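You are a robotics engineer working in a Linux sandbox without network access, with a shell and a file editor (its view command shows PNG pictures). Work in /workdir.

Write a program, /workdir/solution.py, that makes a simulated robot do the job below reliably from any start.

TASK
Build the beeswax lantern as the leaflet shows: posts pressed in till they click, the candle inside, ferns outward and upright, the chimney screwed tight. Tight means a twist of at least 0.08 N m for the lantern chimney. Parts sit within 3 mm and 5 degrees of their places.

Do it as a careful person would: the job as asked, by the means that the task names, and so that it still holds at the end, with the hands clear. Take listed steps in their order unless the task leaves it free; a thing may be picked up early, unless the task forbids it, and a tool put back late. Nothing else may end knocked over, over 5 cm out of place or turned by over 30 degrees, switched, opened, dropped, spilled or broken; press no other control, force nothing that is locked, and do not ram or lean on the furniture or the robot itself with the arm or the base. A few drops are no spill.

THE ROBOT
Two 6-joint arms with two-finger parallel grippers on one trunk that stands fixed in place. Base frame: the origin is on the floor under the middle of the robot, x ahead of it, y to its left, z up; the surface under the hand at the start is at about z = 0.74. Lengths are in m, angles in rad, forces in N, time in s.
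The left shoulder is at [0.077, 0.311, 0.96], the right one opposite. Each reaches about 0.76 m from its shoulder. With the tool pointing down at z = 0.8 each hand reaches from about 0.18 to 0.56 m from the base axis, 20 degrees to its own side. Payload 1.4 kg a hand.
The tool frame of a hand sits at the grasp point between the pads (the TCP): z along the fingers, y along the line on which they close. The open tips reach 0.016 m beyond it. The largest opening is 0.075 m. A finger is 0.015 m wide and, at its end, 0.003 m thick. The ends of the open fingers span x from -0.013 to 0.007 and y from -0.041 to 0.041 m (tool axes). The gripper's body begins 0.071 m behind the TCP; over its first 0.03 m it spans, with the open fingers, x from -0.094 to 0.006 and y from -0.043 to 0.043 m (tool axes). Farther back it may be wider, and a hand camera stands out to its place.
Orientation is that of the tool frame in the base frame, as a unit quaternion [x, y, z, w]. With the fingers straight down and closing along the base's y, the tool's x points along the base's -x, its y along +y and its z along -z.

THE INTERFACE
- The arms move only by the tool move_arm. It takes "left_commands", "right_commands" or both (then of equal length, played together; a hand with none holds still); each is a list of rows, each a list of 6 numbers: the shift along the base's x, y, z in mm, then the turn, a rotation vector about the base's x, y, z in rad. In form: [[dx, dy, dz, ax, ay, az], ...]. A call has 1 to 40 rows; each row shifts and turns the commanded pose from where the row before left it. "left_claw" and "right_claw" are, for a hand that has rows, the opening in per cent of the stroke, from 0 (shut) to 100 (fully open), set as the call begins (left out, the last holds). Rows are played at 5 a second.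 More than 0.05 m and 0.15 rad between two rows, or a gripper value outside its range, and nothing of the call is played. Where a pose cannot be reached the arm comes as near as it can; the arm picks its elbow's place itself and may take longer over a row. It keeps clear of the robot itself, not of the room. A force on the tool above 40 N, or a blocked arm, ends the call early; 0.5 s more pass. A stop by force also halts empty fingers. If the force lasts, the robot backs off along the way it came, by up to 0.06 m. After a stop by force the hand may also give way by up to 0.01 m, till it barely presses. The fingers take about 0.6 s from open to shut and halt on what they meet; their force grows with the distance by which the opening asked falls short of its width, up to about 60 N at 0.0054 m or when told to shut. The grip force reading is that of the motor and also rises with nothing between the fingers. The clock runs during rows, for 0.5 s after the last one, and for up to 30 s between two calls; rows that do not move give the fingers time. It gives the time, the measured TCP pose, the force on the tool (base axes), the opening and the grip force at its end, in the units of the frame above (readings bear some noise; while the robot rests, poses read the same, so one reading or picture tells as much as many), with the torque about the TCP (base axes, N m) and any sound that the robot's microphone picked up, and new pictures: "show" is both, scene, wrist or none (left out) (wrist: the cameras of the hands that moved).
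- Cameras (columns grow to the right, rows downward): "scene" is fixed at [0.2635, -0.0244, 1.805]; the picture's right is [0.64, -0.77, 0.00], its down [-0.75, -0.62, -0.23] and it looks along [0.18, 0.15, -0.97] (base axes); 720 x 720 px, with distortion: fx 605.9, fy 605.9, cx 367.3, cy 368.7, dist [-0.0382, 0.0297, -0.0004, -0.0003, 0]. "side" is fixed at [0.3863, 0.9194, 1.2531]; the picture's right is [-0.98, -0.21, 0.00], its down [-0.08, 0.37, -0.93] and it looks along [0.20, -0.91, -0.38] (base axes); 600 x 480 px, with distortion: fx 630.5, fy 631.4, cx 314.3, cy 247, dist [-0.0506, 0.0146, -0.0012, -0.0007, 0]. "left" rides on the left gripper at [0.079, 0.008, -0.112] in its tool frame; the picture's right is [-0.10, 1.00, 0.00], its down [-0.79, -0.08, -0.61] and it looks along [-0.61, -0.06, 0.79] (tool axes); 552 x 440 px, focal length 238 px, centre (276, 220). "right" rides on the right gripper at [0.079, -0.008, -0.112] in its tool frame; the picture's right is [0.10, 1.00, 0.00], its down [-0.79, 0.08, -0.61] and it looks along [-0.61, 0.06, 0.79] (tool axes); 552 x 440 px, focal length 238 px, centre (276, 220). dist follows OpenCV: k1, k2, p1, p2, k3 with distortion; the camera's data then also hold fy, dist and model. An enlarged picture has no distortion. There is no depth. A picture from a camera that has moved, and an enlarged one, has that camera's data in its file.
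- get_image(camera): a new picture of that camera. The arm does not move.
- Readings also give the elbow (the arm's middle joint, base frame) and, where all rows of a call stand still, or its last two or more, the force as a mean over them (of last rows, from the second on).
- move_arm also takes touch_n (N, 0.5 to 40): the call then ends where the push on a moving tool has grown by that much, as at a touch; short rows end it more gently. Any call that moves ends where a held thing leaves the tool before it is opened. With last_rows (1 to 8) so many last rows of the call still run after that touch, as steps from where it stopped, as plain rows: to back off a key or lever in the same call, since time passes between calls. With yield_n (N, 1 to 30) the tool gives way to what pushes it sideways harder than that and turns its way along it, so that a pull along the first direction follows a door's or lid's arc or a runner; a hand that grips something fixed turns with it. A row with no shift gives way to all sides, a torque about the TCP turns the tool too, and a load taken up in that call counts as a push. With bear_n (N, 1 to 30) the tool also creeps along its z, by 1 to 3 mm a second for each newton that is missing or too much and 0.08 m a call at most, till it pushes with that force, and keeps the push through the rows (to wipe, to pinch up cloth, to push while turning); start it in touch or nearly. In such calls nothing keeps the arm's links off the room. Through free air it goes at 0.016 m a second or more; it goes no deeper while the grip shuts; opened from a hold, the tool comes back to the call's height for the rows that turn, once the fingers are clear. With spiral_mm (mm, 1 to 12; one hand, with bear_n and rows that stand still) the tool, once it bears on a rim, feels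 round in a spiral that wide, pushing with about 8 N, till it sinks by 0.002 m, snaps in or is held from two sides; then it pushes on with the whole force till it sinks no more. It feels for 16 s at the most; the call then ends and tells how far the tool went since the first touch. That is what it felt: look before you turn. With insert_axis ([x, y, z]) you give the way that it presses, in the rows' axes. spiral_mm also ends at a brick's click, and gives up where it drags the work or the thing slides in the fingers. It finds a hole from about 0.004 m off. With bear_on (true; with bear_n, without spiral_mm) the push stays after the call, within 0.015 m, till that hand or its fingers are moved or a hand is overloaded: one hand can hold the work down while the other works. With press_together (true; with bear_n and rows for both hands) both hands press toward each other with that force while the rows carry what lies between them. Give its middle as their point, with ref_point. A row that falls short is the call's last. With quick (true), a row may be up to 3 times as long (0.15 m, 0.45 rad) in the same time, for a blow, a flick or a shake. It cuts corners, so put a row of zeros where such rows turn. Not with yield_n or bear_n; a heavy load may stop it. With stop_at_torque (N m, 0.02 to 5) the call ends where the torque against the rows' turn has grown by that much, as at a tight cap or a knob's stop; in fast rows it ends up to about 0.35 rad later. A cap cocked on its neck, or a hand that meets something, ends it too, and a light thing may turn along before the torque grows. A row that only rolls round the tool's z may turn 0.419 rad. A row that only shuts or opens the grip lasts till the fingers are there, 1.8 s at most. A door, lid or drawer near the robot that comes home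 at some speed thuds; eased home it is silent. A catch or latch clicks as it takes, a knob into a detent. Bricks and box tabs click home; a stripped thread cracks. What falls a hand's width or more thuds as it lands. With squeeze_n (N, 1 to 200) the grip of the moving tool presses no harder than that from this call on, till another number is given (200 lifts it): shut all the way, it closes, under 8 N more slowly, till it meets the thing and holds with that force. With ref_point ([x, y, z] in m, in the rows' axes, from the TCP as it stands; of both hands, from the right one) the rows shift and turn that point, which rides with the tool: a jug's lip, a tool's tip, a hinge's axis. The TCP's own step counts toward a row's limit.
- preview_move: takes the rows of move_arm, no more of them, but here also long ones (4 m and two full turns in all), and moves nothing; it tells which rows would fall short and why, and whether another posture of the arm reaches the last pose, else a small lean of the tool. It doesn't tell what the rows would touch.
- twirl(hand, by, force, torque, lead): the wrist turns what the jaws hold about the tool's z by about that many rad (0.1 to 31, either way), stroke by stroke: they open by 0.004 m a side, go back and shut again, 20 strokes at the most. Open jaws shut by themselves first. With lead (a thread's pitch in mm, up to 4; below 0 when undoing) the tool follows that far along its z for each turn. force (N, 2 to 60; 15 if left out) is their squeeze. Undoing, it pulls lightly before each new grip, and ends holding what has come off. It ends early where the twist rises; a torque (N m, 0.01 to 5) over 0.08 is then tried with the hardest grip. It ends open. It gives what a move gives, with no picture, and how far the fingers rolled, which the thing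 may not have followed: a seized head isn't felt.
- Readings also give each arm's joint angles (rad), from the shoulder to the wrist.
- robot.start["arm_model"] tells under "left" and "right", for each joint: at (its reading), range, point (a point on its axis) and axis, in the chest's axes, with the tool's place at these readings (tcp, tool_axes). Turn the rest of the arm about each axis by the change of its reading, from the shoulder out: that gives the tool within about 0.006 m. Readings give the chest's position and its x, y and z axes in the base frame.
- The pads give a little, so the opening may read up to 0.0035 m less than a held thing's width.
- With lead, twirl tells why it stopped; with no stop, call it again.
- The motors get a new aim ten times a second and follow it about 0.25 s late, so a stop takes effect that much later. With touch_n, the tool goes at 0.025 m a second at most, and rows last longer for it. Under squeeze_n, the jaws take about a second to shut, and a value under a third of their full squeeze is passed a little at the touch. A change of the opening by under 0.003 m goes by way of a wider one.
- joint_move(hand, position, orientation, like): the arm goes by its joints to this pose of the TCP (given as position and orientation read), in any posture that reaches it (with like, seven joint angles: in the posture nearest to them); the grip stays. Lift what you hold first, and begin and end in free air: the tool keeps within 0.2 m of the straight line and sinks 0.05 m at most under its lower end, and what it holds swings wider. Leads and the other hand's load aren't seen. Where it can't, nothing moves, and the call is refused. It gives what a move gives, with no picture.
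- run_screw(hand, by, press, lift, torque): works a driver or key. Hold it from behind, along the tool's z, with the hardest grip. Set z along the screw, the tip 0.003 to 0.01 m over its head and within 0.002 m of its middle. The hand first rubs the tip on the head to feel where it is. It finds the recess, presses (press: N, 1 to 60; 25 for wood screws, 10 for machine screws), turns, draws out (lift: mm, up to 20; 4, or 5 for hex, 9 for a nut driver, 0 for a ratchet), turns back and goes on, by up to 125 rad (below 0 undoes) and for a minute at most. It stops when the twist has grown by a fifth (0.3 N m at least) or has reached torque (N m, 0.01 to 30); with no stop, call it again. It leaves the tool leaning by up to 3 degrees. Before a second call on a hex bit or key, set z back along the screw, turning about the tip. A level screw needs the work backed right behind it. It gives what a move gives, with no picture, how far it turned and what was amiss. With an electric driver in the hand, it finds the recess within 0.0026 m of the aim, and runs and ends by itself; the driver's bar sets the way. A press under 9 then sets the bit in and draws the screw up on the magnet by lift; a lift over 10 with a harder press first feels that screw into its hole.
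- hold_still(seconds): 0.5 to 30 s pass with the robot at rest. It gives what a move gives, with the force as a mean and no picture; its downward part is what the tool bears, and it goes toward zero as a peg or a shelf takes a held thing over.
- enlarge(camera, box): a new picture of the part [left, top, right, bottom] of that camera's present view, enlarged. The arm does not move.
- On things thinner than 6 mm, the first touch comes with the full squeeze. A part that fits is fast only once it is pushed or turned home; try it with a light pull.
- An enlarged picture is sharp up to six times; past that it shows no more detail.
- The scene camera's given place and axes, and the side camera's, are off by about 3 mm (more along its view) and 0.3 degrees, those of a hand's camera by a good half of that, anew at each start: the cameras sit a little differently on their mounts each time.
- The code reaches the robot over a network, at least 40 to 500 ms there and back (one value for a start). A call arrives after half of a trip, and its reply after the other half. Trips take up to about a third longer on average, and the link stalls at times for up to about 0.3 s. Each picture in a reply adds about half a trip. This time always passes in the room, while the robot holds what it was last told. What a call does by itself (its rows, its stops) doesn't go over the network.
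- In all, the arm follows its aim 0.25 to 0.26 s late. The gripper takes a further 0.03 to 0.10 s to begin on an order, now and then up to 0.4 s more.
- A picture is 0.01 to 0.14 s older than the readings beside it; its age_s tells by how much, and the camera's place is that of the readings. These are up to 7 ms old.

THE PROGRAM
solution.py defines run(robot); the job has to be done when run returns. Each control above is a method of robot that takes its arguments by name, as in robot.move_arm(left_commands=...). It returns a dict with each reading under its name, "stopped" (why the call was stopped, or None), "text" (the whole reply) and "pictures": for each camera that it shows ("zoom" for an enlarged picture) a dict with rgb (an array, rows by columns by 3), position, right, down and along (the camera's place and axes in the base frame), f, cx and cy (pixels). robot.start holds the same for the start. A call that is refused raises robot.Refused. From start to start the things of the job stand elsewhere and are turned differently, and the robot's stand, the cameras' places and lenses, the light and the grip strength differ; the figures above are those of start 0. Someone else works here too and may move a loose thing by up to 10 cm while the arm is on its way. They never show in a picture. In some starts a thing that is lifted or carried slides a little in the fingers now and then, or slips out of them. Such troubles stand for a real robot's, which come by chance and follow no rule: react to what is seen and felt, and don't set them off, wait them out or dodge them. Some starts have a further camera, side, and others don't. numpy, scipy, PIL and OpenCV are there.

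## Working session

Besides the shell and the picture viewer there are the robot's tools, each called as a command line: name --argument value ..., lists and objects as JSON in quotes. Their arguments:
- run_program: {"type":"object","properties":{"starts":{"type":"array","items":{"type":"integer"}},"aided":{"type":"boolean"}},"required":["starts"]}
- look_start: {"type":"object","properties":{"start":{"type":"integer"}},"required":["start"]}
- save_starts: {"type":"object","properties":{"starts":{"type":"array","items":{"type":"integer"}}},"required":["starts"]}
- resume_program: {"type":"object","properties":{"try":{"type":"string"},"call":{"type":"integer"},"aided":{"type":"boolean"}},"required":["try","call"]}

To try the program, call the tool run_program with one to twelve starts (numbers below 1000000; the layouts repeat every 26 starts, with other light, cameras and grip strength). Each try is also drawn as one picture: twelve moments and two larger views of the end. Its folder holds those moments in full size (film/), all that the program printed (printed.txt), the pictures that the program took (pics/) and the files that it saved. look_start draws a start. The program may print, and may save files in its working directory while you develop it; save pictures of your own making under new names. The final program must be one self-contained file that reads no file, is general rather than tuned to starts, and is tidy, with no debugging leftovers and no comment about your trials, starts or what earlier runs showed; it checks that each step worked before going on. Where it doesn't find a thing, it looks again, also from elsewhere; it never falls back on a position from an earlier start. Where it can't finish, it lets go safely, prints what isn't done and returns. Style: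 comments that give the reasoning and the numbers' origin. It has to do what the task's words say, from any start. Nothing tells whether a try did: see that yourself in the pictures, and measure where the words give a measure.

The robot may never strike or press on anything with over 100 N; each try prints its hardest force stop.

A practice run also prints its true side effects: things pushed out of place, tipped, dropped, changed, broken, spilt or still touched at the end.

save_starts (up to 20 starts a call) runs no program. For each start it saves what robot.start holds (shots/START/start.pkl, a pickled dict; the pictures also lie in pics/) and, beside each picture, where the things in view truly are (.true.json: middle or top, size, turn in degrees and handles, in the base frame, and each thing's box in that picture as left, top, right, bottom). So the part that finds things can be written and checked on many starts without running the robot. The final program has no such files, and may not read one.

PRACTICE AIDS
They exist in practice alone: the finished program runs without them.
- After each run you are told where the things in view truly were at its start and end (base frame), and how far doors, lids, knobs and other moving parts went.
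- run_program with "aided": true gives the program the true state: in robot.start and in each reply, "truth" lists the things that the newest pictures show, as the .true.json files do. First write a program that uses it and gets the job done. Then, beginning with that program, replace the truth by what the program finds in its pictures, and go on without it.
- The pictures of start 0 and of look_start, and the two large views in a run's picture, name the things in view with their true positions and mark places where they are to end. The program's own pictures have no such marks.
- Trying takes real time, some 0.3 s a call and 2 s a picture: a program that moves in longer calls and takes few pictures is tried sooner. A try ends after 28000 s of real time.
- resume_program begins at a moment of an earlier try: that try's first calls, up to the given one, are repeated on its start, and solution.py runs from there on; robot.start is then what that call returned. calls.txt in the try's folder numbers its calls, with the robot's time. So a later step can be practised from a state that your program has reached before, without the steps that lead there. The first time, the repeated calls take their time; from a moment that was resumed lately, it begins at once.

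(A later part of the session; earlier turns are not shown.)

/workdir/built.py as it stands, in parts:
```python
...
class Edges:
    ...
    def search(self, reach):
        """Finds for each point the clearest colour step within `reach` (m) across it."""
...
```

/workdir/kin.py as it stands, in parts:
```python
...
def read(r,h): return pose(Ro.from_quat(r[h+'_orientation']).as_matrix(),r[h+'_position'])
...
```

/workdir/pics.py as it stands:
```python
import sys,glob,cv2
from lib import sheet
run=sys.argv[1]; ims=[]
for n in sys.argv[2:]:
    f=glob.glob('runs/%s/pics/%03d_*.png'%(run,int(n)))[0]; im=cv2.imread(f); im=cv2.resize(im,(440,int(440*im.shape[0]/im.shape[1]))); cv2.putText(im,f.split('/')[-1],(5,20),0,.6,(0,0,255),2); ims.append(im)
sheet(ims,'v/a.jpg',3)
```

View /workdir/runs/044_start490/film.png

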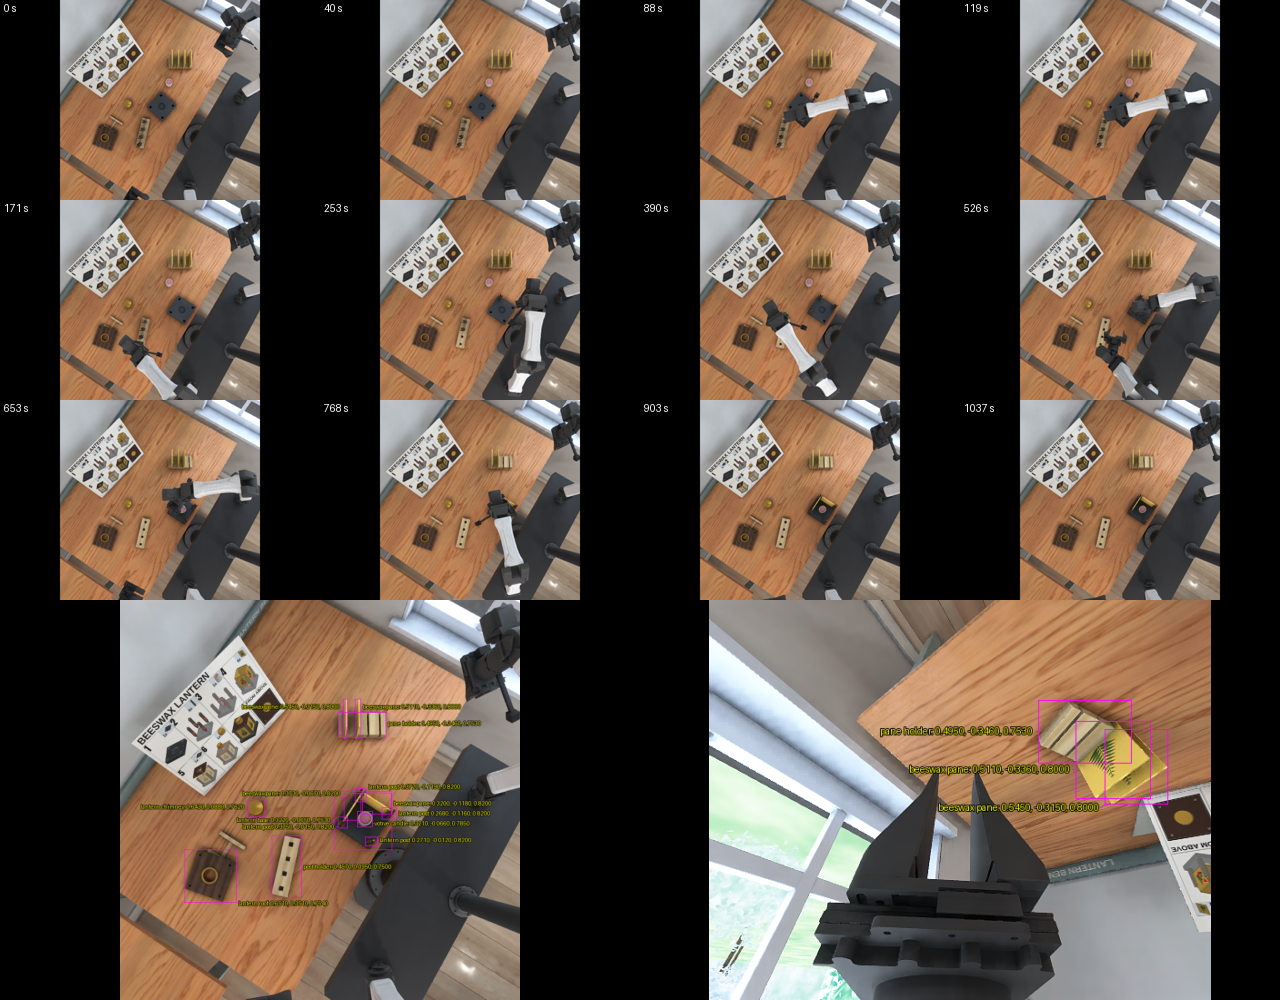

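```bash
cd /workdir; ls runs/044_start490/pics | grep scene.png | tail -8; python3 pics.py 044_start490 596 597 638 639 659 660; cat src/40_hand.py
```

```text
058_scene.png
081_scene.png
348_scene.png
568_scene.png
590_scene.png
611_scene.png
632_scene.png
653_scene.png
# ---------------------------------------------------------------------------
# A hand: where it truly is, and how to move it finely
# ---------------------------------------------------------------------------
class Trouble(Exception):
    """A step did not work."""


class Calibration:
    """A Kalman filter on what sets the true hand apart from its readings.

    The state holds six joint offsets, the shift and tilt of the arm's foot,
    four joints' give under their load, a shift at the tool, and a small rest
    that holds only near the present posture.
    """
    SPREAD = np.array([0.003, 0.008, 0.008, 0.035, 0.03, 0.03] + [0.01, 0.01, 0.007] + [0.011] * 3
                      + [0.0006, 0.0006, 0.003, 0.003] + [0.0015] * 3 + [0.0008] * 3 + [0.003] * 3)
    GIVE = np.array([0.0007, 0.0003, 0.003, 0.002])     # rad per N m at joints 2 to 5
    PLAY = np.array([0.0023, 0, 0, 0, 0.0008, 0.0005])  # joints whose weight does not take up their play

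    def __init__(self, name):
        self.name = name
        self.state = np.zeros(len(self.SPREAD))
        self.state[12:16] = self.GIVE
        self.doubt = np.diag(self.SPREAD ** 2)
        self.slack = np.zeros(6)

    def terms(self, q):
        T, points, axes = chain(self.name, q)
        back = T[:3, :3].T
        J = block_diag(back, back) @ jacobian(self.name, q)
        masses = [(1.2, (points[1] + points[2]) / 2, 2), (1.2, (points[2] + points[3]) / 2, 3),
                  (0.85, points[4], 5), (0.7, apply(T, (-0.04, 0, -0.11)), 6)]
        load = [sum(np.cross(at - points[j], (0, 0, -9.81 * kg)) @ axes[j] for kg, at, joints in masses if joints > j)
                for j in range(1, 5)]
        lever = np.cross(np.eye(3), T[:3, 3] - (0.42, 0.1 * SIDE[self.name], 0.85)).T
        foot = np.block([[back, back @ lever], [np.zeros((3, 3)), back]])
        return np.hstack([J, foot, J[:, 1:5] * load, np.eye(6)[:, :3], np.eye(6)]), J

    def slack_after(self, turn):
        return np.clip(self.slack - turn, -self.PLAY, self.PLAY)

    def moved(self, turn):
        """The joints turned: the play is taken up, and the local rest fades."""
        self.slack = self.slack_after(turn)
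        stays = math.exp(-norm(turn) / 0.5)
        self.state[-6:] *= stays
        self.doubt[-6:] *= stays
        self.doubt[:, -6:] *= stays
        self.doubt[-6:, -6:] += np.diag(self.SPREAD[-6:] ** 2) * (1 - stays ** 2)

    def error(self, q, slack):
        X, J = self.terms(q)
        return X @ self.state + J @ slack

    def spread(self, q):
        X = self.terms(q)[0]
        return X @ self.doubt @ X.T

    def learn(self, q, error, doubt):
        """Takes over an error measured by a fit that began from this filter's own guess."""
        self.doubt[-6:, -6:] += np.diag(self.SPREAD[-6:] ** 2) * 0.2
        X = self.terms(q)[0]
        S = X @ self.doubt @ X.T
        gain = self.doubt @ X.T @ np.linalg.inv(S)
        self.state += gain @ (error - self.error(q, self.slack))
        self.doubt -= gain @ (S - doubt) @ gain.T


class Hand(Body):
    """A hand as a body at its true pose, with its readings and its command."""
    margin = 0.002
    # The joints' stiffness (N m/rad: torque over deflection in the readings), how far
    # friction holds each behind its command, and how much that lag scatters (rad).
    STIFFNESS = np.array([80.0, 80.0, 80.0, 10.0, 10.0, 10.0])
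    LAG = np.array([0.003, 0.0105, 0.0055, 0.0035, 0.0047, 0.004])
    JERK = np.array([0.0015, 0.003, 0.0023, 0.002, 0.0017, 0.002])

    def __init__(self, robot, name):
        super().__init__("hand", np.eye(4), shape=PALM)
        self.robot, self.name = robot, name
        self.calibration = Calibration(name)
        self.q = None
        self.held = self.grip = None        # the part in the fingers, and how it is held
        self.clicked = False
        self.note(robot.start)
        self.regain_command()
        self.misplaced = []
        # The camera's place on the hand, as its data give it.
        turn = {"left": (-0.4958, -0.5467, 1.6017), "right": (-0.5336, -0.4831, 1.4159)}[name]
        self.camera = Frame(pose(rotation(turn), (0.079, 0.0077 * SIDE[name], -0.1123)), self)

    def note(self, reply):
        self.reply = reply
        self.opening = reply[self.name + "_gripper_width"]
        self.shape = gripper_shape(self.opening)
        self.force = np.array(reply[self.name + "_wrist_force"])
        # A post snaps into its socket and pops out of it.
        heard = " ".join(line for line in reply["text"].splitlines() if line.startswith("heard"))
        self.clicked = "snap" in heard or self.clicked and "pop" not in heard
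        # The joint angles are the finest reading of the pose; the third of the seven is a dummy.
        self.note_joints(np.delete(reply[self.name + "_joint angles"], 2))

    def note_joints(self, q):
        if self.q is not None:
            self.calibration.moved(q - self.q)
        self.q, self.read = q, forward(self.name, q)
        self.T = self.read @ nudge(self.calibration.error(q, self.calibration.slack))

    def hold(self, thing, grip):
        thing.attach(self)
        self.held, self.grip, self.clicked = thing, grip, False

    def release(self):
        thing, self.held = self.held, None
        if thing:
            thing.attach(None)
        return thing

    def spread(self):
        return self.calibration.spread(self.q)

    def learn(self, fit):
        self.calibration.learn(self.q, step_of(inverse(self.read) @ self.T), fit.doubt(self))

    def joints_for(self, T):
        """What the joints will read when the hand is truly at T, and the reach to spare."""
        read = T
        for _ in range(2):
            q = solve_joints(self.name, read)[0]
            read = T @ inverse(nudge(self.calibration.error(q, self.calibration.slack_after(q - self.q))))
        return solve_joints(self.name, read)

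    def joint_high(self):
        """The joints' upper ends as they read.

        Joint 4 meets its stop early by its offset, and the readings go wrong when it is pressed
        against it. The offset counts twice, as the filter puts a share of it on other terms.
        """
        return JOINT_HIGH - np.eye(6)[3] * 2 * max(0.0, self.calibration.state[3])

    def ease(self, q, spare):
        """How far joint angles lie inside the arm's range, in rad; 0.1 m of spare reach counts as 1 rad."""
        return min((q - JOINT_LOW).min(), (self.joint_high() - q).min(), spare * 10)

    def joints_near(self, T):
        """Joint angles for a true pose; where the arm is too short for it, the hand leans outward about its TCP."""
        across = rot_z(bearing(self.name, T[:3, 3]))[:, 1]
        for lean in np.arange(0, 0.2, 0.005):
            q, spare = self.joints_for(pose(rotation(-lean * across) @ T[:3, :3], T[:3, 3]))
            if q[3] < self.joint_high()[3] - 0.015 and spare > 0.002:
                break
        return np.minimum(within_range(self.name, q), self.joint_high())

    def view(self, points=None, least=100):
        """A picture from this hand's camera: all of it, or enlarged round the points."""
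        if points is None:
            picture = self.robot.get_image(camera=self.name)["pictures"][self.name]
        else:
            local = apply(inverse(self.camera.world()), points)
            pixels = local[:, :2] / np.maximum(local[:, 2:], 0.02) * 238 + (276, 220)
            picture = zoom(self.robot, self.name, pixels, (552, 440), least)
        # The camera's data carry the readings to a further decimal, apart from a constant shift.
        C = camera_pose(picture)
        self.misplaced.append(C[:3, 3] - (self.read @ self.camera.T)[:3, 3])
        C[:3, 3] -= np.mean(self.misplaced, 0)
        self.note_joints(solve_joints(self.name, C @ inverse(self.camera.T))[0])
        return View(picture, self.camera)

    def play(self, path, claw=None, **options):
        """Plays commanded joint angles, one set a row; False if the call was stopped."""
        rows = [self.command]
        for B in [forward(self.name, within_range(self.name, q)) for q in path]:
            distance, angle = gap(rows[-1], B)
            # A row may span 0.05 m and 0.15 rad at the most.
            count, A = max(1, math.ceil(max(distance / 0.045, angle / 0.14))), rows[-1]
            rows += [between(A, B, (k + 1) / count) for k in range(count)]
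        for first in range(1, len(rows), 40):
            call = {self.name + "_commands": [self.row_to(T) for T in rows[first:first + 40]], **options}
            if claw is not None:
                call[self.name + "_claw"] = float(np.clip(claw / FULL_OPENING * 100, 0, 100))
            try:
                self.note(self.robot.move_arm(**call))
            except self.robot.Refused as refusal:
                self.regain_command()
                raise Trouble("a move was refused: %s" % refusal)
            halted = self.reply["stopped"] or "out of reach" in self.reply["text"]
            if halted:
                self.regain_command()
                if "other arm" in self.reply["text"]:
                    raise Trouble("the arms are in each other's way")
            if self.held and self.grip.width and self.opening < EMPTY:
                thing = self.release()
                thing.T = settled(thing)
                raise Trouble("the %s slipped out of the fingers" % thing.kind)
            if halted:
                return False
        return True

    def row_to(self, T):
        """The next row. The robot counts in tenths of a mm, so the command is kept as it is rounded."""
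        way = (T[:3, 3] - self.command[:3, 3]).round(4)
        turn = rotation_vector(T[:3, :3] @ self.command[:3, :3].T).round(4)
        self.command = pose(rotation(turn) @ self.command[:3, :3], self.command[:3, 3] + way)
        return [*(way * 1000).tolist(), *turn.tolist()]

    def regain_command(self):
        """Rows add to the last command, which no reading tells; a move to a given pose sets it anew."""
        reply, self.command = self.reply, self.read
        try:
            self.note(self.robot.joint_move(hand=self.name, position=self.read[:3, 3].tolist(),
                                            orientation=Rotation.from_matrix(self.read[:3, :3]).as_quat().tolist(),
                                            like=np.insert(self.q, 2, 0).tolist()))
        except self.robot.Refused:
            pass    # The robot puts the command of a stopped call close to the measured pose.
        self.reply = reply

    def aim(self):
        return solve_joints(self.name, self.command)[0]

    def wait(self, rows=2, **options):
        return self.play([self.aim()] * rows, **options)

    def follow(self, path, **options):
        """Goes through joint angles, with each joint's command ahead by its friction's lag."""
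        path = np.array([self.q] + list(path))
        lead, rows = np.clip(self.aim() - self.q, -self.LAG, self.LAG), []
        for step, q in zip(np.diff(path, axis=0), path[1:]):
            # A joint that hardly moves keeps its lead; one that moves needs all of it.
            lead = np.clip(lead + step * 6, -self.LAG, self.LAG)
            rows.append(q + lead)
        return self.play(rows + rows[-1:], **options)

    def glide(self, T, step=0.006, **options):
        """A straight move to a true pose, by `step` m a row."""
        distance, angle = gap(self.T, T)
        count = max(1, math.ceil(max(distance, angle * 0.2) / step))
        return self.follow([self.joints_near(between(self.T, T, (k + 1) / count)) for k in range(count)], **options)

    def steer(self, frame, goal, tolerance, tries=10):
        """Brings a frame that rides with the hand to within `tolerance` (goal's axes) of a pose.

        Each joint that is moved lands a little at random, so only those are moved
        whose gain is worth more than their scatter.
        """
        scale = block_diag(goal[:3, :3].T, goal[:3, :3].T) / np.array(tolerance)[:, None]
        for attempt in range(tries + 1):
            now = frame.world()
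            error = scale @ np.concatenate([goal[:3, 3] - now[:3, 3], rotation_vector(goal[:3, :3] @ now[:3, :3].T)])
            if abs(error).max() < 1 or attempt == tries:
                break
            J = jacobian(self.name, self.q)
            J[:3] += np.cross(J[3:].T, now[:3, 3] - self.read[:3, 3]).T
            J = scale @ J
            scatter = norm(J, axis=0) ** 2 * self.JERK ** 2
            options = []
            for used in itertools.product((0, 1), repeat=6):
                if any(used):
                    A = J * used
                    turn = np.linalg.solve(A.T @ A + np.eye(6) * 400, A.T @ error)
                    options.append((norm(A @ turn - error) ** 2 + 0.5 * scatter @ used, turn))
            turn = min(options, key=lambda option: option[0])[1]
            way, lead = np.sign(turn), self.aim() - self.q
            # A joint that sticks though it has its usual lead keeps what it has.
            lead = np.where(way == 0, lead * 0.5, way * np.maximum(self.LAG, way * lead))
            if not self.play([self.q + turn + lead] * 2):
                return False
        return abs(error).max() < 1

    def yielding(self, q, force, point, torque=0.0):
        """The command that presses with `force` at a point (base frame) while the joints stay at q."""
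        T = forward(self.name, q)
        wrench = np.concatenate([force, np.cross(point - T[:3, 3], force) + torque])
        return q + jacobian(self.name, q).T @ wrench / self.STIFFNESS
```

View /workdir/v/a.jpg

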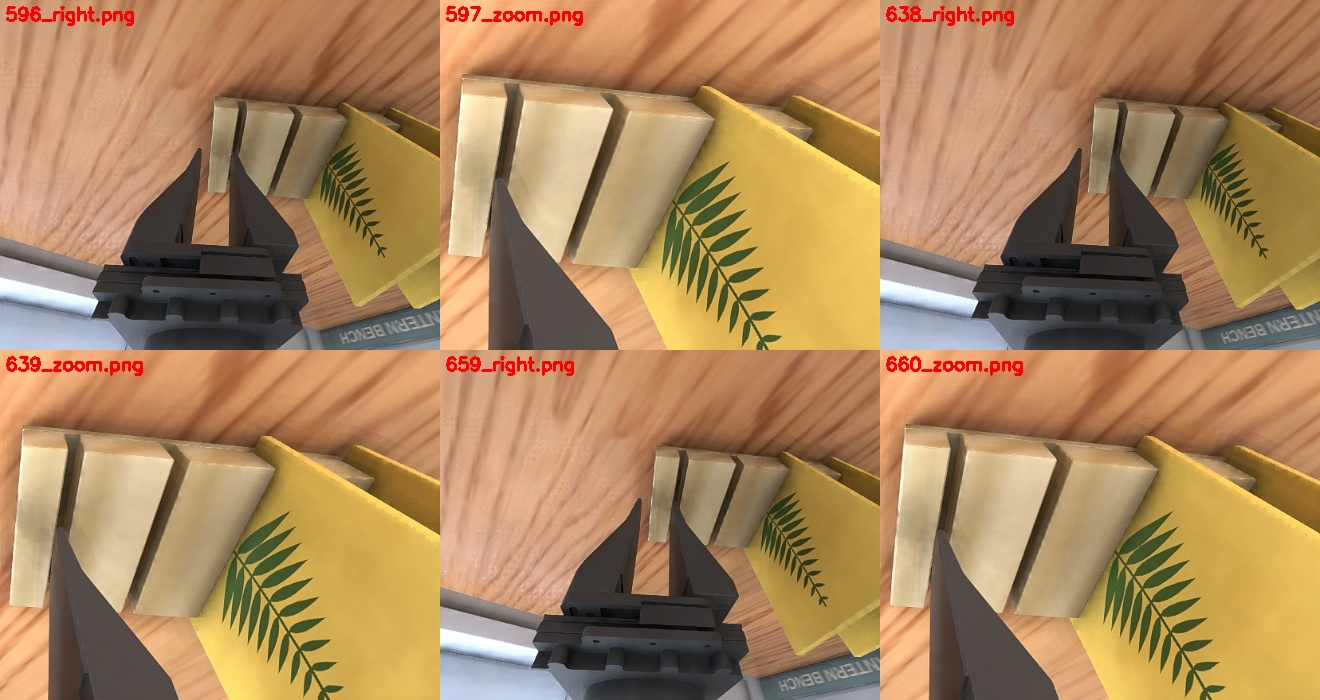

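```bash
cd /workdir; cat aid.py | head -150; for f in runs/0{34,36,40,42}_*/out.txt; do grep -A2 -E "pinch.*pane holder" $f | grep -oE "(open|w) ?=? ?[0-9.]+" | tr '\n' ' ' | sed "s|^|$f |"; done | head -c 3000
```

```text
"""Development only: world from the truth, logging, drawing of fits, checkpoints."""
import sys; sys.path.insert(0,'/workdir')
from lib import *
import lib,re,functools,traceback,s2
CWD=os.getcwd()
def start_number():
    return int(re.search(r'start(\d+)',CWD).group(1))
def truth_now():
    os.chdir('/workdir'); T=s2.truth(start_number()%26); os.chdir(CWD); return T
def world_from_truth(bench,T):
    d=dict(truth_poses(T)); th=bench.things
    for n in ('base','post holder','pane holder','roof','candle','chimney'):
        if n in d: th.append(Body(n,d[n]))
    for k in range(4):
        th.append(Body('post',shift((k-1.5)*0.048,0,0.008),bench.all('post holder')[0]))
        th.append(Body('pane',shift(0,(k-1.5)*0.04,0.006),bench.all('pane holder')[0]))
def extra(r): return [l for l in r['text'].split('\n') if not any(l.startswith(k) for k in('left_','right_','chest','t:','stops so far','left joints','right joints'))]
def rep(h,tag=''):
    print('  '*DEPTH[0]+'#%d'%h.robot.n,h.name[0],tag,(h.T[:3,3]*1000).round(1),'lag',((h.q-h.aim())*1000).round().astype(int),'F',h.force,'w',h.opening,h.reply[h.name+'_grip_force'],extra(h.reply) or '',flush=True)
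COUNT=[0]; DEPTH=[0]; OPT=dict(draw=True,dump=True,mute=0)
def _hand_state(s): return {k:v for k,v in s.__dict__.items() if k not in('robot','reply')}
Hand.__getstate__=_hand_state
def _view_state(s): return dict(s.__dict__,maps={},image=s.image.round().clip(0,255).astype(np.uint8))
def _view_set(s,d): s.__dict__.update(d,image=d['image'].astype(np.float32))
View.__getstate__=_view_state; View.__setstate__=_view_set
def draw(fit,tag='',scale=1.6):
    COUNT[0]+=1
    if OPT['draw']: sheet([overlay(v,fit,scale) for v in fit.views],'fit%03d.jpg'%COUNT[0],2)
    if OPT['dump']: pickle.dump(fit,open('fit%03d.pkl'%COUNT[0],'wb'))
    kinds={}
    for b in fit.bodies: kinds.setdefault(b.kind,[]).append(b)
    print('  '*DEPTH[0]+'fit',COUNT[0],tag,' '.join('%s %.2f/%d'%(k,*fit.support(v)) for k,v in kinds.items()),'|',' '.join('%s %s'%(getattr(f,'kind','f'),(fit.change(f)*1000).round(1).tolist()) for f in fit.frames if abs(fit.change(f)).max()>0.0003),flush=True)
def off(a,b): return (step_of(inverse(b)@a)*1000).round(1)
INFIT=[0]
def _wrapfit(name):
    f=getattr(Fit,name)
    @functools.wraps(f)
    def g(s,*a,**k):
        INFIT[0]+=1
        try: r=f(s,*a,**k)
        finally: INFIT[0]-=1
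        if not INFIT[0] and TRACE[0] and not OPT['mute']: draw(s,name)
        return r
    setattr(Fit,name,g)
TRACE=[False]
def _short(a):
    if isinstance(a,Hand): return a.name
    if isinstance(a,Body): return a.kind
    if isinstance(a,Grip): return 'grip(tilt %.0f)'%(np.degrees(np.arctan2(a.tool[2,0]*-1,-a.tool[2,2])))
    if isinstance(a,(float,int,str,bool)): return str(round(a,4) if isinstance(a,float) else a)
    if isinstance(a,np.ndarray) and a.shape==(4,4): return str((a[:3,3]*1000).round().astype(int))
    if isinstance(a,tuple): return '('+','.join(map(_short,a))+')'
    return '.'
def _wrapstep(cls,name):
    f=getattr(cls,name)
    @functools.wraps(f)
    def g(s,*a,**k):
        print('  '*DEPTH[0]+'> %s(%s) #%d'%(name,','.join(map(_short,a)),s.robot.n),flush=True); DEPTH[0]+=1
        try:
            r=f(s,*a,**k)
            if r is not None: print('  '*DEPTH[0]+'=',_short(r))
            if name in('press','sight') and a[0].held: print('  '*DEPTH[0]+'off',off(a[0].held.world(),a[1].world()))
            return r
        except Trouble as e:
            print('  '*DEPTH[0]+'!! TROUBLE',e,flush=True); raise
        finally: DEPTH[0]-=1
    setattr(cls,name,g)
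def trace():
    TRACE[0]=True; sys.stdout=open('out.txt','w')
    _wrapfit('refine'); _wrapfit('locate')
    quiet={'other','all','family','screens','obstacles','strain','above','seats','park','apart_from','limbs','skin','nearest_hand','overviews','unmounted','vacant','steps','free_spots','choose','lower','pairing','site','hold_for','best_goal'}|set(getattr(lib,'QUIET',()))
    for cls in Job.__mro__[:-1]:
        for name,f in list(cls.__dict__.items()):
            if callable(f) and not name.startswith('_') and name not in quiet: _wrapstep(cls,name)
    ff=Job.find_ferns
    def f2(s):
        ff(s); print('FERNS',[round(yaw_of(p.T)/DEG) for p in s.all('pane')],flush=True)
    f2.__name__='find_ferns'; Job.find_ferns=f2
    find=Chart.find; match=Chart.match
    def fi(s,t,*a):
        OPT['mute']+=1; r=find(s,t,*a); OPT['mute']-=1; print('  '*DEPTH[0]+'FIND',t.kind,round(r,2),_short(t.T),round(yaw_of(t.T)/DEG),flush=True); return r
    def ma(s,t,*a):
        OPT['mute']+=1; r=match(s,t,*a); OPT['mute']-=1
        if not OPT['mute'] and r[0]: print('  '*DEPTH[0]+'MATCH',t.kind,round(r[0],2),_short(t.T),round(yaw_of(t.T)/DEG),flush=True)
        return r
    Chart.find=fi; Chart.match=ma
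    play=Hand.play; steer=Hand.steer; ins=[0]
    def p(s,*a,**k):
        r=play(s,*a,**k)
        if not ins[0] or extra(s.reply): rep(s,'claw %.3f'%k['claw'] if k.get('claw') is not None else '')
        return r
    def st(s,frame,goal,*a,**k):
        n=s.robot.n; ins[0]+=1
        try: r=steer(s,frame,goal,*a,**k)
        finally: ins[0]-=1
        if s.robot.n>n: print('  '*DEPTH[0]+'steer',r,s.robot.n-n,off(frame.world(),goal))
        return r
    Hand.play=p; Hand.steer=st
def checkpoint(job,name):
    h=job.hands[0]; h.wait(1)
    pickle.dump({k:v for k,v in job.__dict__.items() if k!='robot'},open('state_%s.pkl'%name,'wb')); print('CHECKPOINT',name,job.robot.n,time.strftime('%H:%M:%S'),flush=True)
def restore(robot,path):
    job=Job.__new__(Job); job.__dict__.update(pickle.load(open('/workdir/runs/'+path,'rb'))); job.robot=robot; job.__dict__.setdefault('lookout',None)
    for h in job.hands:
        h.robot=robot; h.note(robot.start); h.__dict__.setdefault('misplaced',[]); h.regain_command()
    if not job.all('trunk'): job.things.append(Body('trunk',np.eye(4)))
    for t in job.things:
        if t.kind in SHAPES: t.shape=SHAPES[t.kind]
    return job
def devrun(robot,state=None,only=None,setup=None):
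    r=Log(robot)
    j=restore(r,state) if state else Job(r)
    if setup: setup(j)
    try:
        for k,step in enumerate(j.steps()):
            if only and k not in only: continue
            if k<getattr(j,'at',0): continue
            j.at=k
            if k: checkpoint(j,str(k))
            j.attempt(step)
        print('ALL DONE'); print('ALL DONE',r.n,file=sys.__stdout__)
    except Trouble as t: print('GAVE UP',t); print('GAVE UP',step.__name__,t,file=sys.__stdout__)
    except Exception: traceback.print_exc(file=sys.stdout); sys.stdout.flush(); raise
    j.clear_hands()
    sys.stdout.flush()
def show(run,*numbers,scale=1.3,out='/workdir/v/f.jpg',cols=2):
    ims=[]
    for n in numbers:
        fit=pickle.load(open('/workdir/runs/%s/fit%03d.pkl'%(run,n),'rb')); ims+=[overlay(v,fit,scale) for v in fit.views]
    sheet(ims,out,cols)
runs/034_start212/out.txt w 0.000 w 0.0167 w 0.0167 w 0.000 w 0.0167 w 0.0167 w 0.000 w 0.0166 w 0.0166 runs/034_start218/out.txt w 0.000 w 0.0166 w 0.0166 w 0.000 w 0.017 w 0.017 runs/034_start219/out.txt w 0.000 w 0.0164 w 0.0164 w 0.000 w 0.0165 w 0.0165 runs/034_start221/out.txt w 0.000 w 0.0168 w 0.0168 w 0.000 w 0.0167 w 0.0167 runs/034_start224/out.txt w 0.000 w 0.0167 w 0.0167 w 0.000 w 0.0167 w 0.0167 runs/034_start228/out.txt w 0.000 w 0.0167 w 0.0167 w 0.000 w 0.0167 w 0.0166 w 0.000 w 0.0163 w 0.0163 runs/034_start230/out.txt w 0.000 w 0.0166 w 0.0166 w 0.000 w 0.0167 w 0.0167 runs/034_start233/out.txt w 0.000 w 0.0168 w 0.0168 w 0.000 w 0.0167 w 0.0167 runs/036_start239/out.txt w 0.000 w 0.0166 w 0.0166 w 0.000 w 0.0167 w 0.0167 runs/036_start244/out.txt w 0.000 w 0.0166 w 0.0166 w 0.000 w 0.0168 w 0.0168 runs/040_start266/out.txt w 0.000 w 0.0164 w 0.0164 w 0.000 w 0.0164 w 0.0164 w 0.000 w 0.0164 w 0.0164 runs/040_start273/out.txt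 w 0.000 w 0.0167 w 0.0167 w 0.000 w 0.0165 w 0.0165 runs/040_start276/out.txt w 0.000 w 0.0163 w 0.0163 runs/040_start279/out.txt w 0.000 w 0.0166 w 0.0166 w 0.000 w 0.0166 w 0.0166 runs/040_start283/out.txt w 0.000 w 0.0167 w 0.0167 runs/040_start284/out.txt w 0.000 w 0.0166 w 0.0166 w 0.000 w 0.0167 w 0.0167 runs/040_start384/out.txt w 0.000 w 0.0165 w 0.0165 runs/042_start395/out.txt w 0.000 w 0.0165 w 0.0165 w 0.000 w 0.0163 w 0.0163 runs/042_start403/out.txt w 0.000 w 0.0168 w 0.0168 w 0.000 w 0.0166 w 0.0166 runs/042_start406/out.txt w 0.000 w 0.0167 w 0.0167 w 0.000 w 0.0166 w 0.0166 runs/042_start415/out.txt w 0.000 w 0.0168 w 0.0167 w 0.000 w 0.0169 w 0.0169 
```

```bash
cd /workdir; cat > t64.py <<'E'
import glob,re
for f in sorted(glob.glob('runs/0[34]*/out.txt')):
    L=open(f).read().split('\n')
    for i,l in enumerate(L):
        if re.search(r'> reach_for\(\w+,pane holder',l):
            j=i+1
            while j<len(L) and '> pinch' not in L[j] and 'TROUBLE' not in L[j]: j+=1
            seg=L[i:j]
            k=max(n for n,s in enumerate(seg) if 'fit ' in s or n==0)
            out=[]
            for s in seg[k+1:]:
                m=re.search(r'#\d+ \w +\[\s*(\S+)\s+(\S+)\s+([\d.]+)\s*\].*F \[(.*?)\]',s)
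                if m: out.append('z%s(F%s)'%(m.group(3),m.group(4).split()[2]))
                m=re.search(r'steer (\w+) (\d+) \[(.*)\]',s)
                if m: v=m.group(3).split(); out.append('s%s%s[%s %s %s]'%(m.group(1)[0],m.group(2),*v[:3]))
            print(f[5:17],re.search(r'tilt (-?\d+)',l).group(1),' '.join(out)[:170])
E
python3 t64.py | tail -45
```

```text
030_start160 -0 z783.8(F5.4) z787.6(F-0.6) sT1[0.3 0.6 0.2] z783.9(F4.4) z788.9(F-1.4) sT1[-0.1 -0.3 -0.9] z784.(F4.1) z786.6(F-0.8) sT1[0.1 -0.2 0.1] z783.5(F5.5) z788.5(F-2.7) sT2[0.7 
030_start160 -0 z776.2(F0.9) z776.1(F0.2)
030_start160 -0 z775.7(F0.5) z775.3(F0.6)
034_start212 -0 sT2[-1.2 0.7 -1.4] z784.1(F6.2) z785.4(F0.) sT2[-0.8 0.1 -0.5] z773.9(F1.) z774.2(F-0.3)
034_start212 -0 sT2[0.2 -0.2 1.1] z772.(F-0.7) sT2[-0.8 0.3 -1.2] z775.4(F0.8)
034_start212 -0 sT3[-1.1 0.7 -0.5] z770.8(F1.1) sT1[0.6 -0.5 1.5] z772.2(F1.4)
034_start218 -0 sT1[0.4 -0.7 -0.1] z773.2(F0.5) sT1[0.2 -0.4 -0.4] z772.4(F0.5)
034_start218 -0 sT1[0.6 -0.1 0.6] z773.1(F1.3) sT2[0.1 -0.1 -0.4] z773.7(F0.7)
034_start219 -0 sT2[-1.1 -0.2 0.5] z772.6(F0.1) z773.(F-0.8)
034_start219 -0 z784.8(F9.3) z785.6(F0.9) z784.5(F9.1) z786.2(F0.1) sT2[-0.1 -0.4 -1.1] z784.5(F10.1) z785.1(F0.5) z784.5(F11.5) z785.5(F0.) z784.7(F10.) z785.4(F1.5) sT5[-0. -0.8 0.9] z
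034_start221 15 sT2[-1. -0.2 -0.] z781.8(F6.5) z782.4(F-1.) sT1[0.2 0.4 0.5] z771.8(F1.) sT1[0.3 0.5 0.6] z770.8(F0.1)
034_start221 15 sT2[0.1 0.4 0.7] z771.(F0.2) sT1[0.7 0.8 1.] z771.(F0.7)
034_start224 -0 sT1[-1. 0.7 1.3] z772.3(F1.) z771.6(F0.3)
034_start224 -0 sT3[0.1 -0.7 -0.7] z780.1(F4.9) z783.4(F-0.6) sT3[0.1 0.1 -0.2] z772.3(F1.1) sT1[0.1 -0. 0.6] z772.1(F0.4)
034_start228 -0 sT1[-0. 0. 0.1] z773.3(F1.2) sT1[0.2 -0.5 0.1] z772.9(F1.5)
034_start228 -0 sT2[0.6 0.1 1.1] z773.3(F0.7) sT2[0.1 0.8 0.4] z772.7(F-0.1)
034_start228 -0 z773.2(F1.7) sT1[0.4 -0.5 1.1] z772.3(F-0.9)
034_start230 -0 sT2[0.5 -0.2 0.3] z772.7(F0.9) z772.4(F-0.2)
034_start230 -0 sT1[0.3 0.4 0.] z772.5(F1.) z771.9(F0.4)
034_start233 -0 z773.3(F0.8) sT1[1.2 0.1 -0.2] z773.2(F0.4)
034_start233 -0 z773.1(F0.9) sT1[0.1 0.8 1.] z772.4(F0.2)
036_start239 -0 z773.9(F0.6) z773.6(F-0.4)
036_start239 -0 z771.9(F1.4) sT1[0.2 0.4 1.3] z771.1(F-0.5)
036_start244 -0 z775.1(F0.8) sF4[0.1 -1. 0.1] z772.4(F0.8)
036_start244 -0 z772.9(F1.4) sF4[0.3 -1.5 1.7] z771.3(F-1.3)
040_start266 -0 z773.2(F1.3) sF4[-0.2 -0.9 0.1] z772.4(F-0.3)
040_start266 -0 z773.(F1.8) sF4[0.3 -1. 0.6] z772.(F0.5)
040_start266 -0 z773.(F2.6) sF4[0.4 -1.6 0.4] z771.3(F0.2)
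040_start273 15 sT1[-0.8 -0.2 0.] z771.8(F1.1) z770.9(F-0.7)
040_start273 -0 sT4[0.9 0.1 0.2] z771.9(F0.7) z772.6(F-0.7)
040_start276 -0 sT1[0.6 -0. -0.] z773.1(F1.) sT1[-0.3 -0.1 -0.7] z773.3(F0.5)
040_start279 -0 z773.2(F1.6) z772.1(F0.6)
040_start279 -0 sT1[1. -0.6 -0.] z779.9(F1.8) z780.8(F-1.4) sT2[-0. 0.3 -0.7] z783.4(F7.2) z785.1(F0.3) sT1[0.1 0.3 -0.3] z783.(F7.4) z785.5(F0.7) z772.2(F1.5) z772.9(F0.3)
040_start283 -0 sT1[0.4 -0.2 1.] z772.8(F1.3) z773.4(F0.4)
040_start284 -0 sT2[-0.4 -0.6 -0.6] z772.1(F1.5) z772.5(F1.1)
040_start284 -0 sT1[0.7 -0.5 0.8] z771.5(F1.2) z771.1(F-0.3)
040_start384 -0 z781.8(F6.9) z784.3(F-1.5) z772.2(F1.7) sT3[0. -0.6 -0.2] z772.9(F0.3)
042_start395 -0 z773.6(F1.3) z773.7(F-0.5)
042_start395 -0 z772.6(F2.) sF4[0.5 0.9 -0.2] z772.8(F0.4)
042_start403 15 sT1[0.7 0.5 0.3] z770.6(F0.6) sT3[0.4 0.4 0.1] z770.6(F-0.1)
042_start403 -0 sT1[0.2 -0. 0.5] z771.6(F0.4) sT1[0.9 0.1 0.7] z771.6(F-0.1)
042_start406 -0 z772.3(F1.1) sF4[-0.4 1.9 1.7] z769.2(F0.6)
042_start406 -0 z771.7(F1.4) sT2[-0.2 0.7 -0.1] z773.1(F0.3)
042_start415 -0 sT3[-0.9 -0.4 0.9] z773.2(F0.3) sT1[-0.4 0.5 -0.1] z771.9(F0.5)
042_start415 -0 z772.6(F1.) sT1[0.2 0.3 0.4] z772.5(F0.)
```

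```bash
cd /workdir; cat src/25_parts.py
```

```text
# The parts' sizes in m, measured in enlarged pictures. Each part's origin is
# the middle of its underside, with z up.
CORNERS = [(1, 1), (-1, 1), (-1, -1), (1, -1)]
BASE_HALF, BASE_HEIGHT = 0.07, 0.026
SOCKET_AT = 0.052                   # sockets, pins and the roof's holes, from the middle
SOCKET_MOUTH, WELL_MOUTH, WELL_DEPTH = 0.0075, 0.0235, 0.006
POST_HALF, GROOVE_HALF, GROOVE_DEPTH = 0.0088, 0.0029, 0.005
TENON_HALF, TENON = 0.0058, 0.012
POST_TOP, PIN_TOP, PIN_RADIUS = 0.122, 0.132, 0.003
POST_MIDDLE = (TENON + POST_TOP) / 2
PANE_HALF, PANE_THICK, PANE_HEIGHT = 0.047, 0.0045, 0.108
ROOF_HALF, ROOF_THICK, RING_TOP = 0.066, 0.010, 0.013
RING_INNER, RING_OUTER = 0.0205, 0.027
CANDLE_RADIUS, CANDLE_HEIGHT = 0.022, 0.05
CHIMNEY_RADIUS, CHIMNEY_HEIGHT = 0.026, 0.044


def span(middle, half):
    return middle - half, middle + half


def base_shape():
    shape = Shape()
    shape.box(span(0, BASE_HALF), span(0, BASE_HALF), (0, BASE_HEIGHT), 0.005, foot=0.5)
    for sx, sy in CORNERS:
        x, y = sx * SOCKET_AT, sy * SOCKET_AT
        shape.rectangle(span(x, SOCKET_MOUTH), span(y, SOCKET_MOUTH), BASE_HEIGHT, 0.004)
    shape.circle(WELL_MOUTH, BASE_HEIGHT, 28, weight=0.5)
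    return shape.bound(span(0, BASE_HALF), span(0, BASE_HALF), (0, BASE_HEIGHT))


def post_shape():
    shape = Shape()
    for sx, sy in CORNERS:
        shape.box(sorted((sx * GROOVE_HALF, sx * POST_HALF)), sorted((sy * GROOVE_HALF, sy * POST_HALF)),
                  (TENON, POST_TOP), 0.008)
    core = span(0, POST_HALF - GROOVE_DEPTH)
    shape.solids.append(block(core, core, (TENON, POST_TOP)))
    shape.box(span(0, TENON_HALF), span(0, TENON_HALF), (0, TENON), 0.004)
    shape.flank(PIN_RADIUS, POST_TOP, PIN_TOP - 0.003, 3)
    shape.bound(span(0, PIN_RADIUS), span(0, PIN_RADIUS), (POST_TOP, PIN_TOP))
    return shape.bound(span(0, POST_HALF), span(0, POST_HALF), (0, POST_TOP))


def pane_shape():
    shape = Shape()
    shape.box(span(0, PANE_HALF), span(0, PANE_THICK / 2), (0, PANE_HEIGHT), 0.005)
    return shape.bound(span(0, PANE_HALF), span(0, PANE_THICK / 2), (0, PANE_HEIGHT))


def roof_shape():
    shape = Shape()
    shape.box(span(0, ROOF_HALF), span(0, ROOF_HALF), (0, ROOF_THICK), 0.005, foot=0.7)
    shape.circle(RING_OUTER, RING_TOP, 32)
    shape.circle(RING_INNER, ROOF_THICK + 0.001, 24, weight=0.5)
    for sx, sy in CORNERS:
        shape.circle(0.0033, ROOF_THICK, 8, (sx * SOCKET_AT, sy * SOCKET_AT))
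    return shape.bound(span(0, ROOF_HALF), span(0, ROOF_HALF), (0, RING_TOP))


def candle_shape():
    shape = Shape()
    shape.solids.append(drum(CANDLE_RADIUS, 0, CANDLE_RADIUS, CANDLE_HEIGHT))
    shape.circle(CANDLE_RADIUS, 0, 32)
    shape.circle(CANDLE_RADIUS, CANDLE_HEIGHT, 32)
    shape.circle(0.0195, CANDLE_HEIGHT, 32, weight=0.5)
    shape.flank(CANDLE_RADIUS, 0, CANDLE_HEIGHT, 12)
    return shape.bound(span(0, CANDLE_RADIUS), span(0, CANDLE_RADIUS), (0, CANDLE_HEIGHT))


def chimney_shape():
    shape = Shape()
    shape.solids += [drum(RING_INNER, 0, RING_INNER, 0.007), drum(CHIMNEY_RADIUS, 0.007, CHIMNEY_RADIUS, 0.023),
                     drum(0.025, 0.035, 0.001, CHIMNEY_HEIGHT)]
    shape.circle(CHIMNEY_RADIUS, 0.007, 32)
    shape.circle(CHIMNEY_RADIUS, 0.023, 32)
    shape.circle(0.025, 0.035, 32)
    shape.flank(CHIMNEY_RADIUS, 0.007, 0.023, 8)
    shape.circle(RING_INNER, 0, 24)
    shape.flank(RING_INNER, 0, 0.007, 3)
    return shape.bound(span(0, CHIMNEY_RADIUS), span(0, CHIMNEY_RADIUS), (0, CHIMNEY_HEIGHT))


def post_holder_shape():
    shape = Shape()
    shape.box(span(0, 0.095), span(0, 0.026), (0, 0.02), 0.006, foot=0.5)
    return shape.bound(span(0, 0.095), span(0, 0.026), (0, 0.02))


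def pane_holder_shape():
    shape = Shape()
    shape.box(span(0, 0.04), span(0, 0.08), (0, 0.026), 0.006, foot=0.5)
    return shape.bound(span(0, 0.04), span(0, 0.08), (0, 0.026))


def rest_shape():
    shape = Shape()
    for x in (-0.035, 0.035):
        shape.box(span(x, 0.006), span(0, 0.05), (0, 0.012), 0.006, foot=0)
    shape.box(span(0, 0.029), span(0, 0.006), (0, 0.012), 0.006, foot=0)
    return shape.bound(span(0, 0.041), span(0, 0.05), (0, 0.012))


def leaflet_shape():
    """A board that leans back by 36 degrees from its lower edge; its bounds have 0.01 m to spare."""
    shape, lean = Shape(), pose(rot_y(36 * DEG))
    extent = (-0.01, 0.04), span(0, 0.225), (0, 0.34)
    shape.solids.append(block((0, 0.002), span(0, 0.21), (0, 0.33)).moved(lean))
    return shape.bound(*extent, lean).bound((0.05, 0.2), span(0, 0.22), (0, 0.1))


def trunk_shape():
    """The robot's slab, the arms' pedestals and the pole, as the scene camera shows them."""
    shape = Shape()
    for extent in [((-0.15, 0.168), span(0, 0.425), (0.84, 0.89)), (span(-0.04, 0.04), span(0, 0.04), (0.89, 1.8)),
                   (span(0.06, 0.045), span(0.3, 0.045), (0.89, 1.0)), (span(0.06, 0.045), span(-0.3, 0.045), (0.89, 1.0))]:
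        shape.bound(*extent)
        shape.solids.append(block(*extent))
    # The table may end 0.55 m to either side, with a wall close behind its edge.
    return shape.bound((-0.2, 1.2), (0.6, 0.8), (0, 2)).bound((-0.2, 1.2), (-0.8, -0.6), (0, 2))


SHAPES = {"base": base_shape(), "post": post_shape(), "pane": pane_shape(), "roof": roof_shape(),
          "candle": candle_shape(), "chimney": chimney_shape(), "post holder": post_holder_shape(),
          "pane holder": pane_holder_shape(), "roof rest": rest_shape(), "leaflet": leaflet_shape(),
          "trunk": trunk_shape()}


# A finger is a plate that widens toward the tool's -x and thickens outward
# from its tip to the gripper's body: z, its two edges in x, and its thickness,
# as an enlarged picture of the hand shows them.
FINGER_LEVELS = np.array([(-0.072, -0.092, 0.008, 0.025), (-0.062, -0.092, 0.008, 0.025),
                          (-0.040, -0.052, 0.007, 0.016), (-0.012, -0.030, 0.005, 0.007),
                          (0.016, -0.009, 0.003, 0.003)])
FINGER_TIP = 0.016
FULL_OPENING = 0.075
EMPTY = 0.0015      # shut fingers read less than this; on a pane or a post's pin they read 0.004


def finger_solids(side):
    slices = [[(x, side * y, z) for x in (x0, x1) for y in (0, thick)] for z, x0, x1, thick in FINGER_LEVELS]
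    return [Solid(a + b) for a, b in zip(slices, slices[1:])]


def finger_skin():
    points = []
    for z in np.linspace(-0.066, FINGER_TIP, 11):
        x0, x1, thick = (np.interp(z, FINGER_LEVELS[:, 0], column) for column in FINGER_LEVELS.T[1:])
        points += [(x, y, z) for x in np.linspace(x0, x1, math.ceil((x1 - x0) / 0.012) + 1) for y in (0, thick)]
    return np.array(points)


def palm_shape():
    """The gripper's body, the wrist behind it and the camera on its rod."""
    shape = Shape()
    for x, y, z in [((-0.094, 0.008), (-0.044, 0.044), (-0.098, -0.071)),
                    ((-0.092, -0.014), (-0.031, 0.031), (-0.2, -0.098)),
                    ((-0.014, 0.07), (-0.01, 0.01), (-0.14, -0.12))]:
        shape.bound(x, y, z)
    shape.solids = [block(*(B[:3, 3, None] + np.outer(half, (-1, 1)))) for B, half in shape.bounds[:2]]
    return shape.bound(span(0, 0.013), span(0, 0.021), (-0.024, 0.002), pose(rot_y(-38 * DEG), (0.079, 0, -0.112)))


FINGERS = {side: finger_solids(side) for side in (1, -1)}
FINGER_SKIN = finger_skin()
PALM = palm_shape()
PALM_SKIN = PALM.skin(0.016)


def gripper_shape(opening):
    shape = Shape().include(PALM, np.eye(4))
    shape.solids += [s.moved(shift(y=side * opening / 2)) for side in FINGERS for s in FINGERS[side]]
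    shape.bound((-0.094, 0.008), span(0, opening / 2 + 0.025), (-0.071, -0.03))
    return shape.bound((-0.045, 0.008), span(0, opening / 2 + 0.012), (-0.03, FINGER_TIP))


def gripper_skin(opening):
    finger = FINGER_SKIN + (0, opening / 2, 0)
    return np.vstack([PALM_SKIN, finger, finger * (1, -1, 1)])
```

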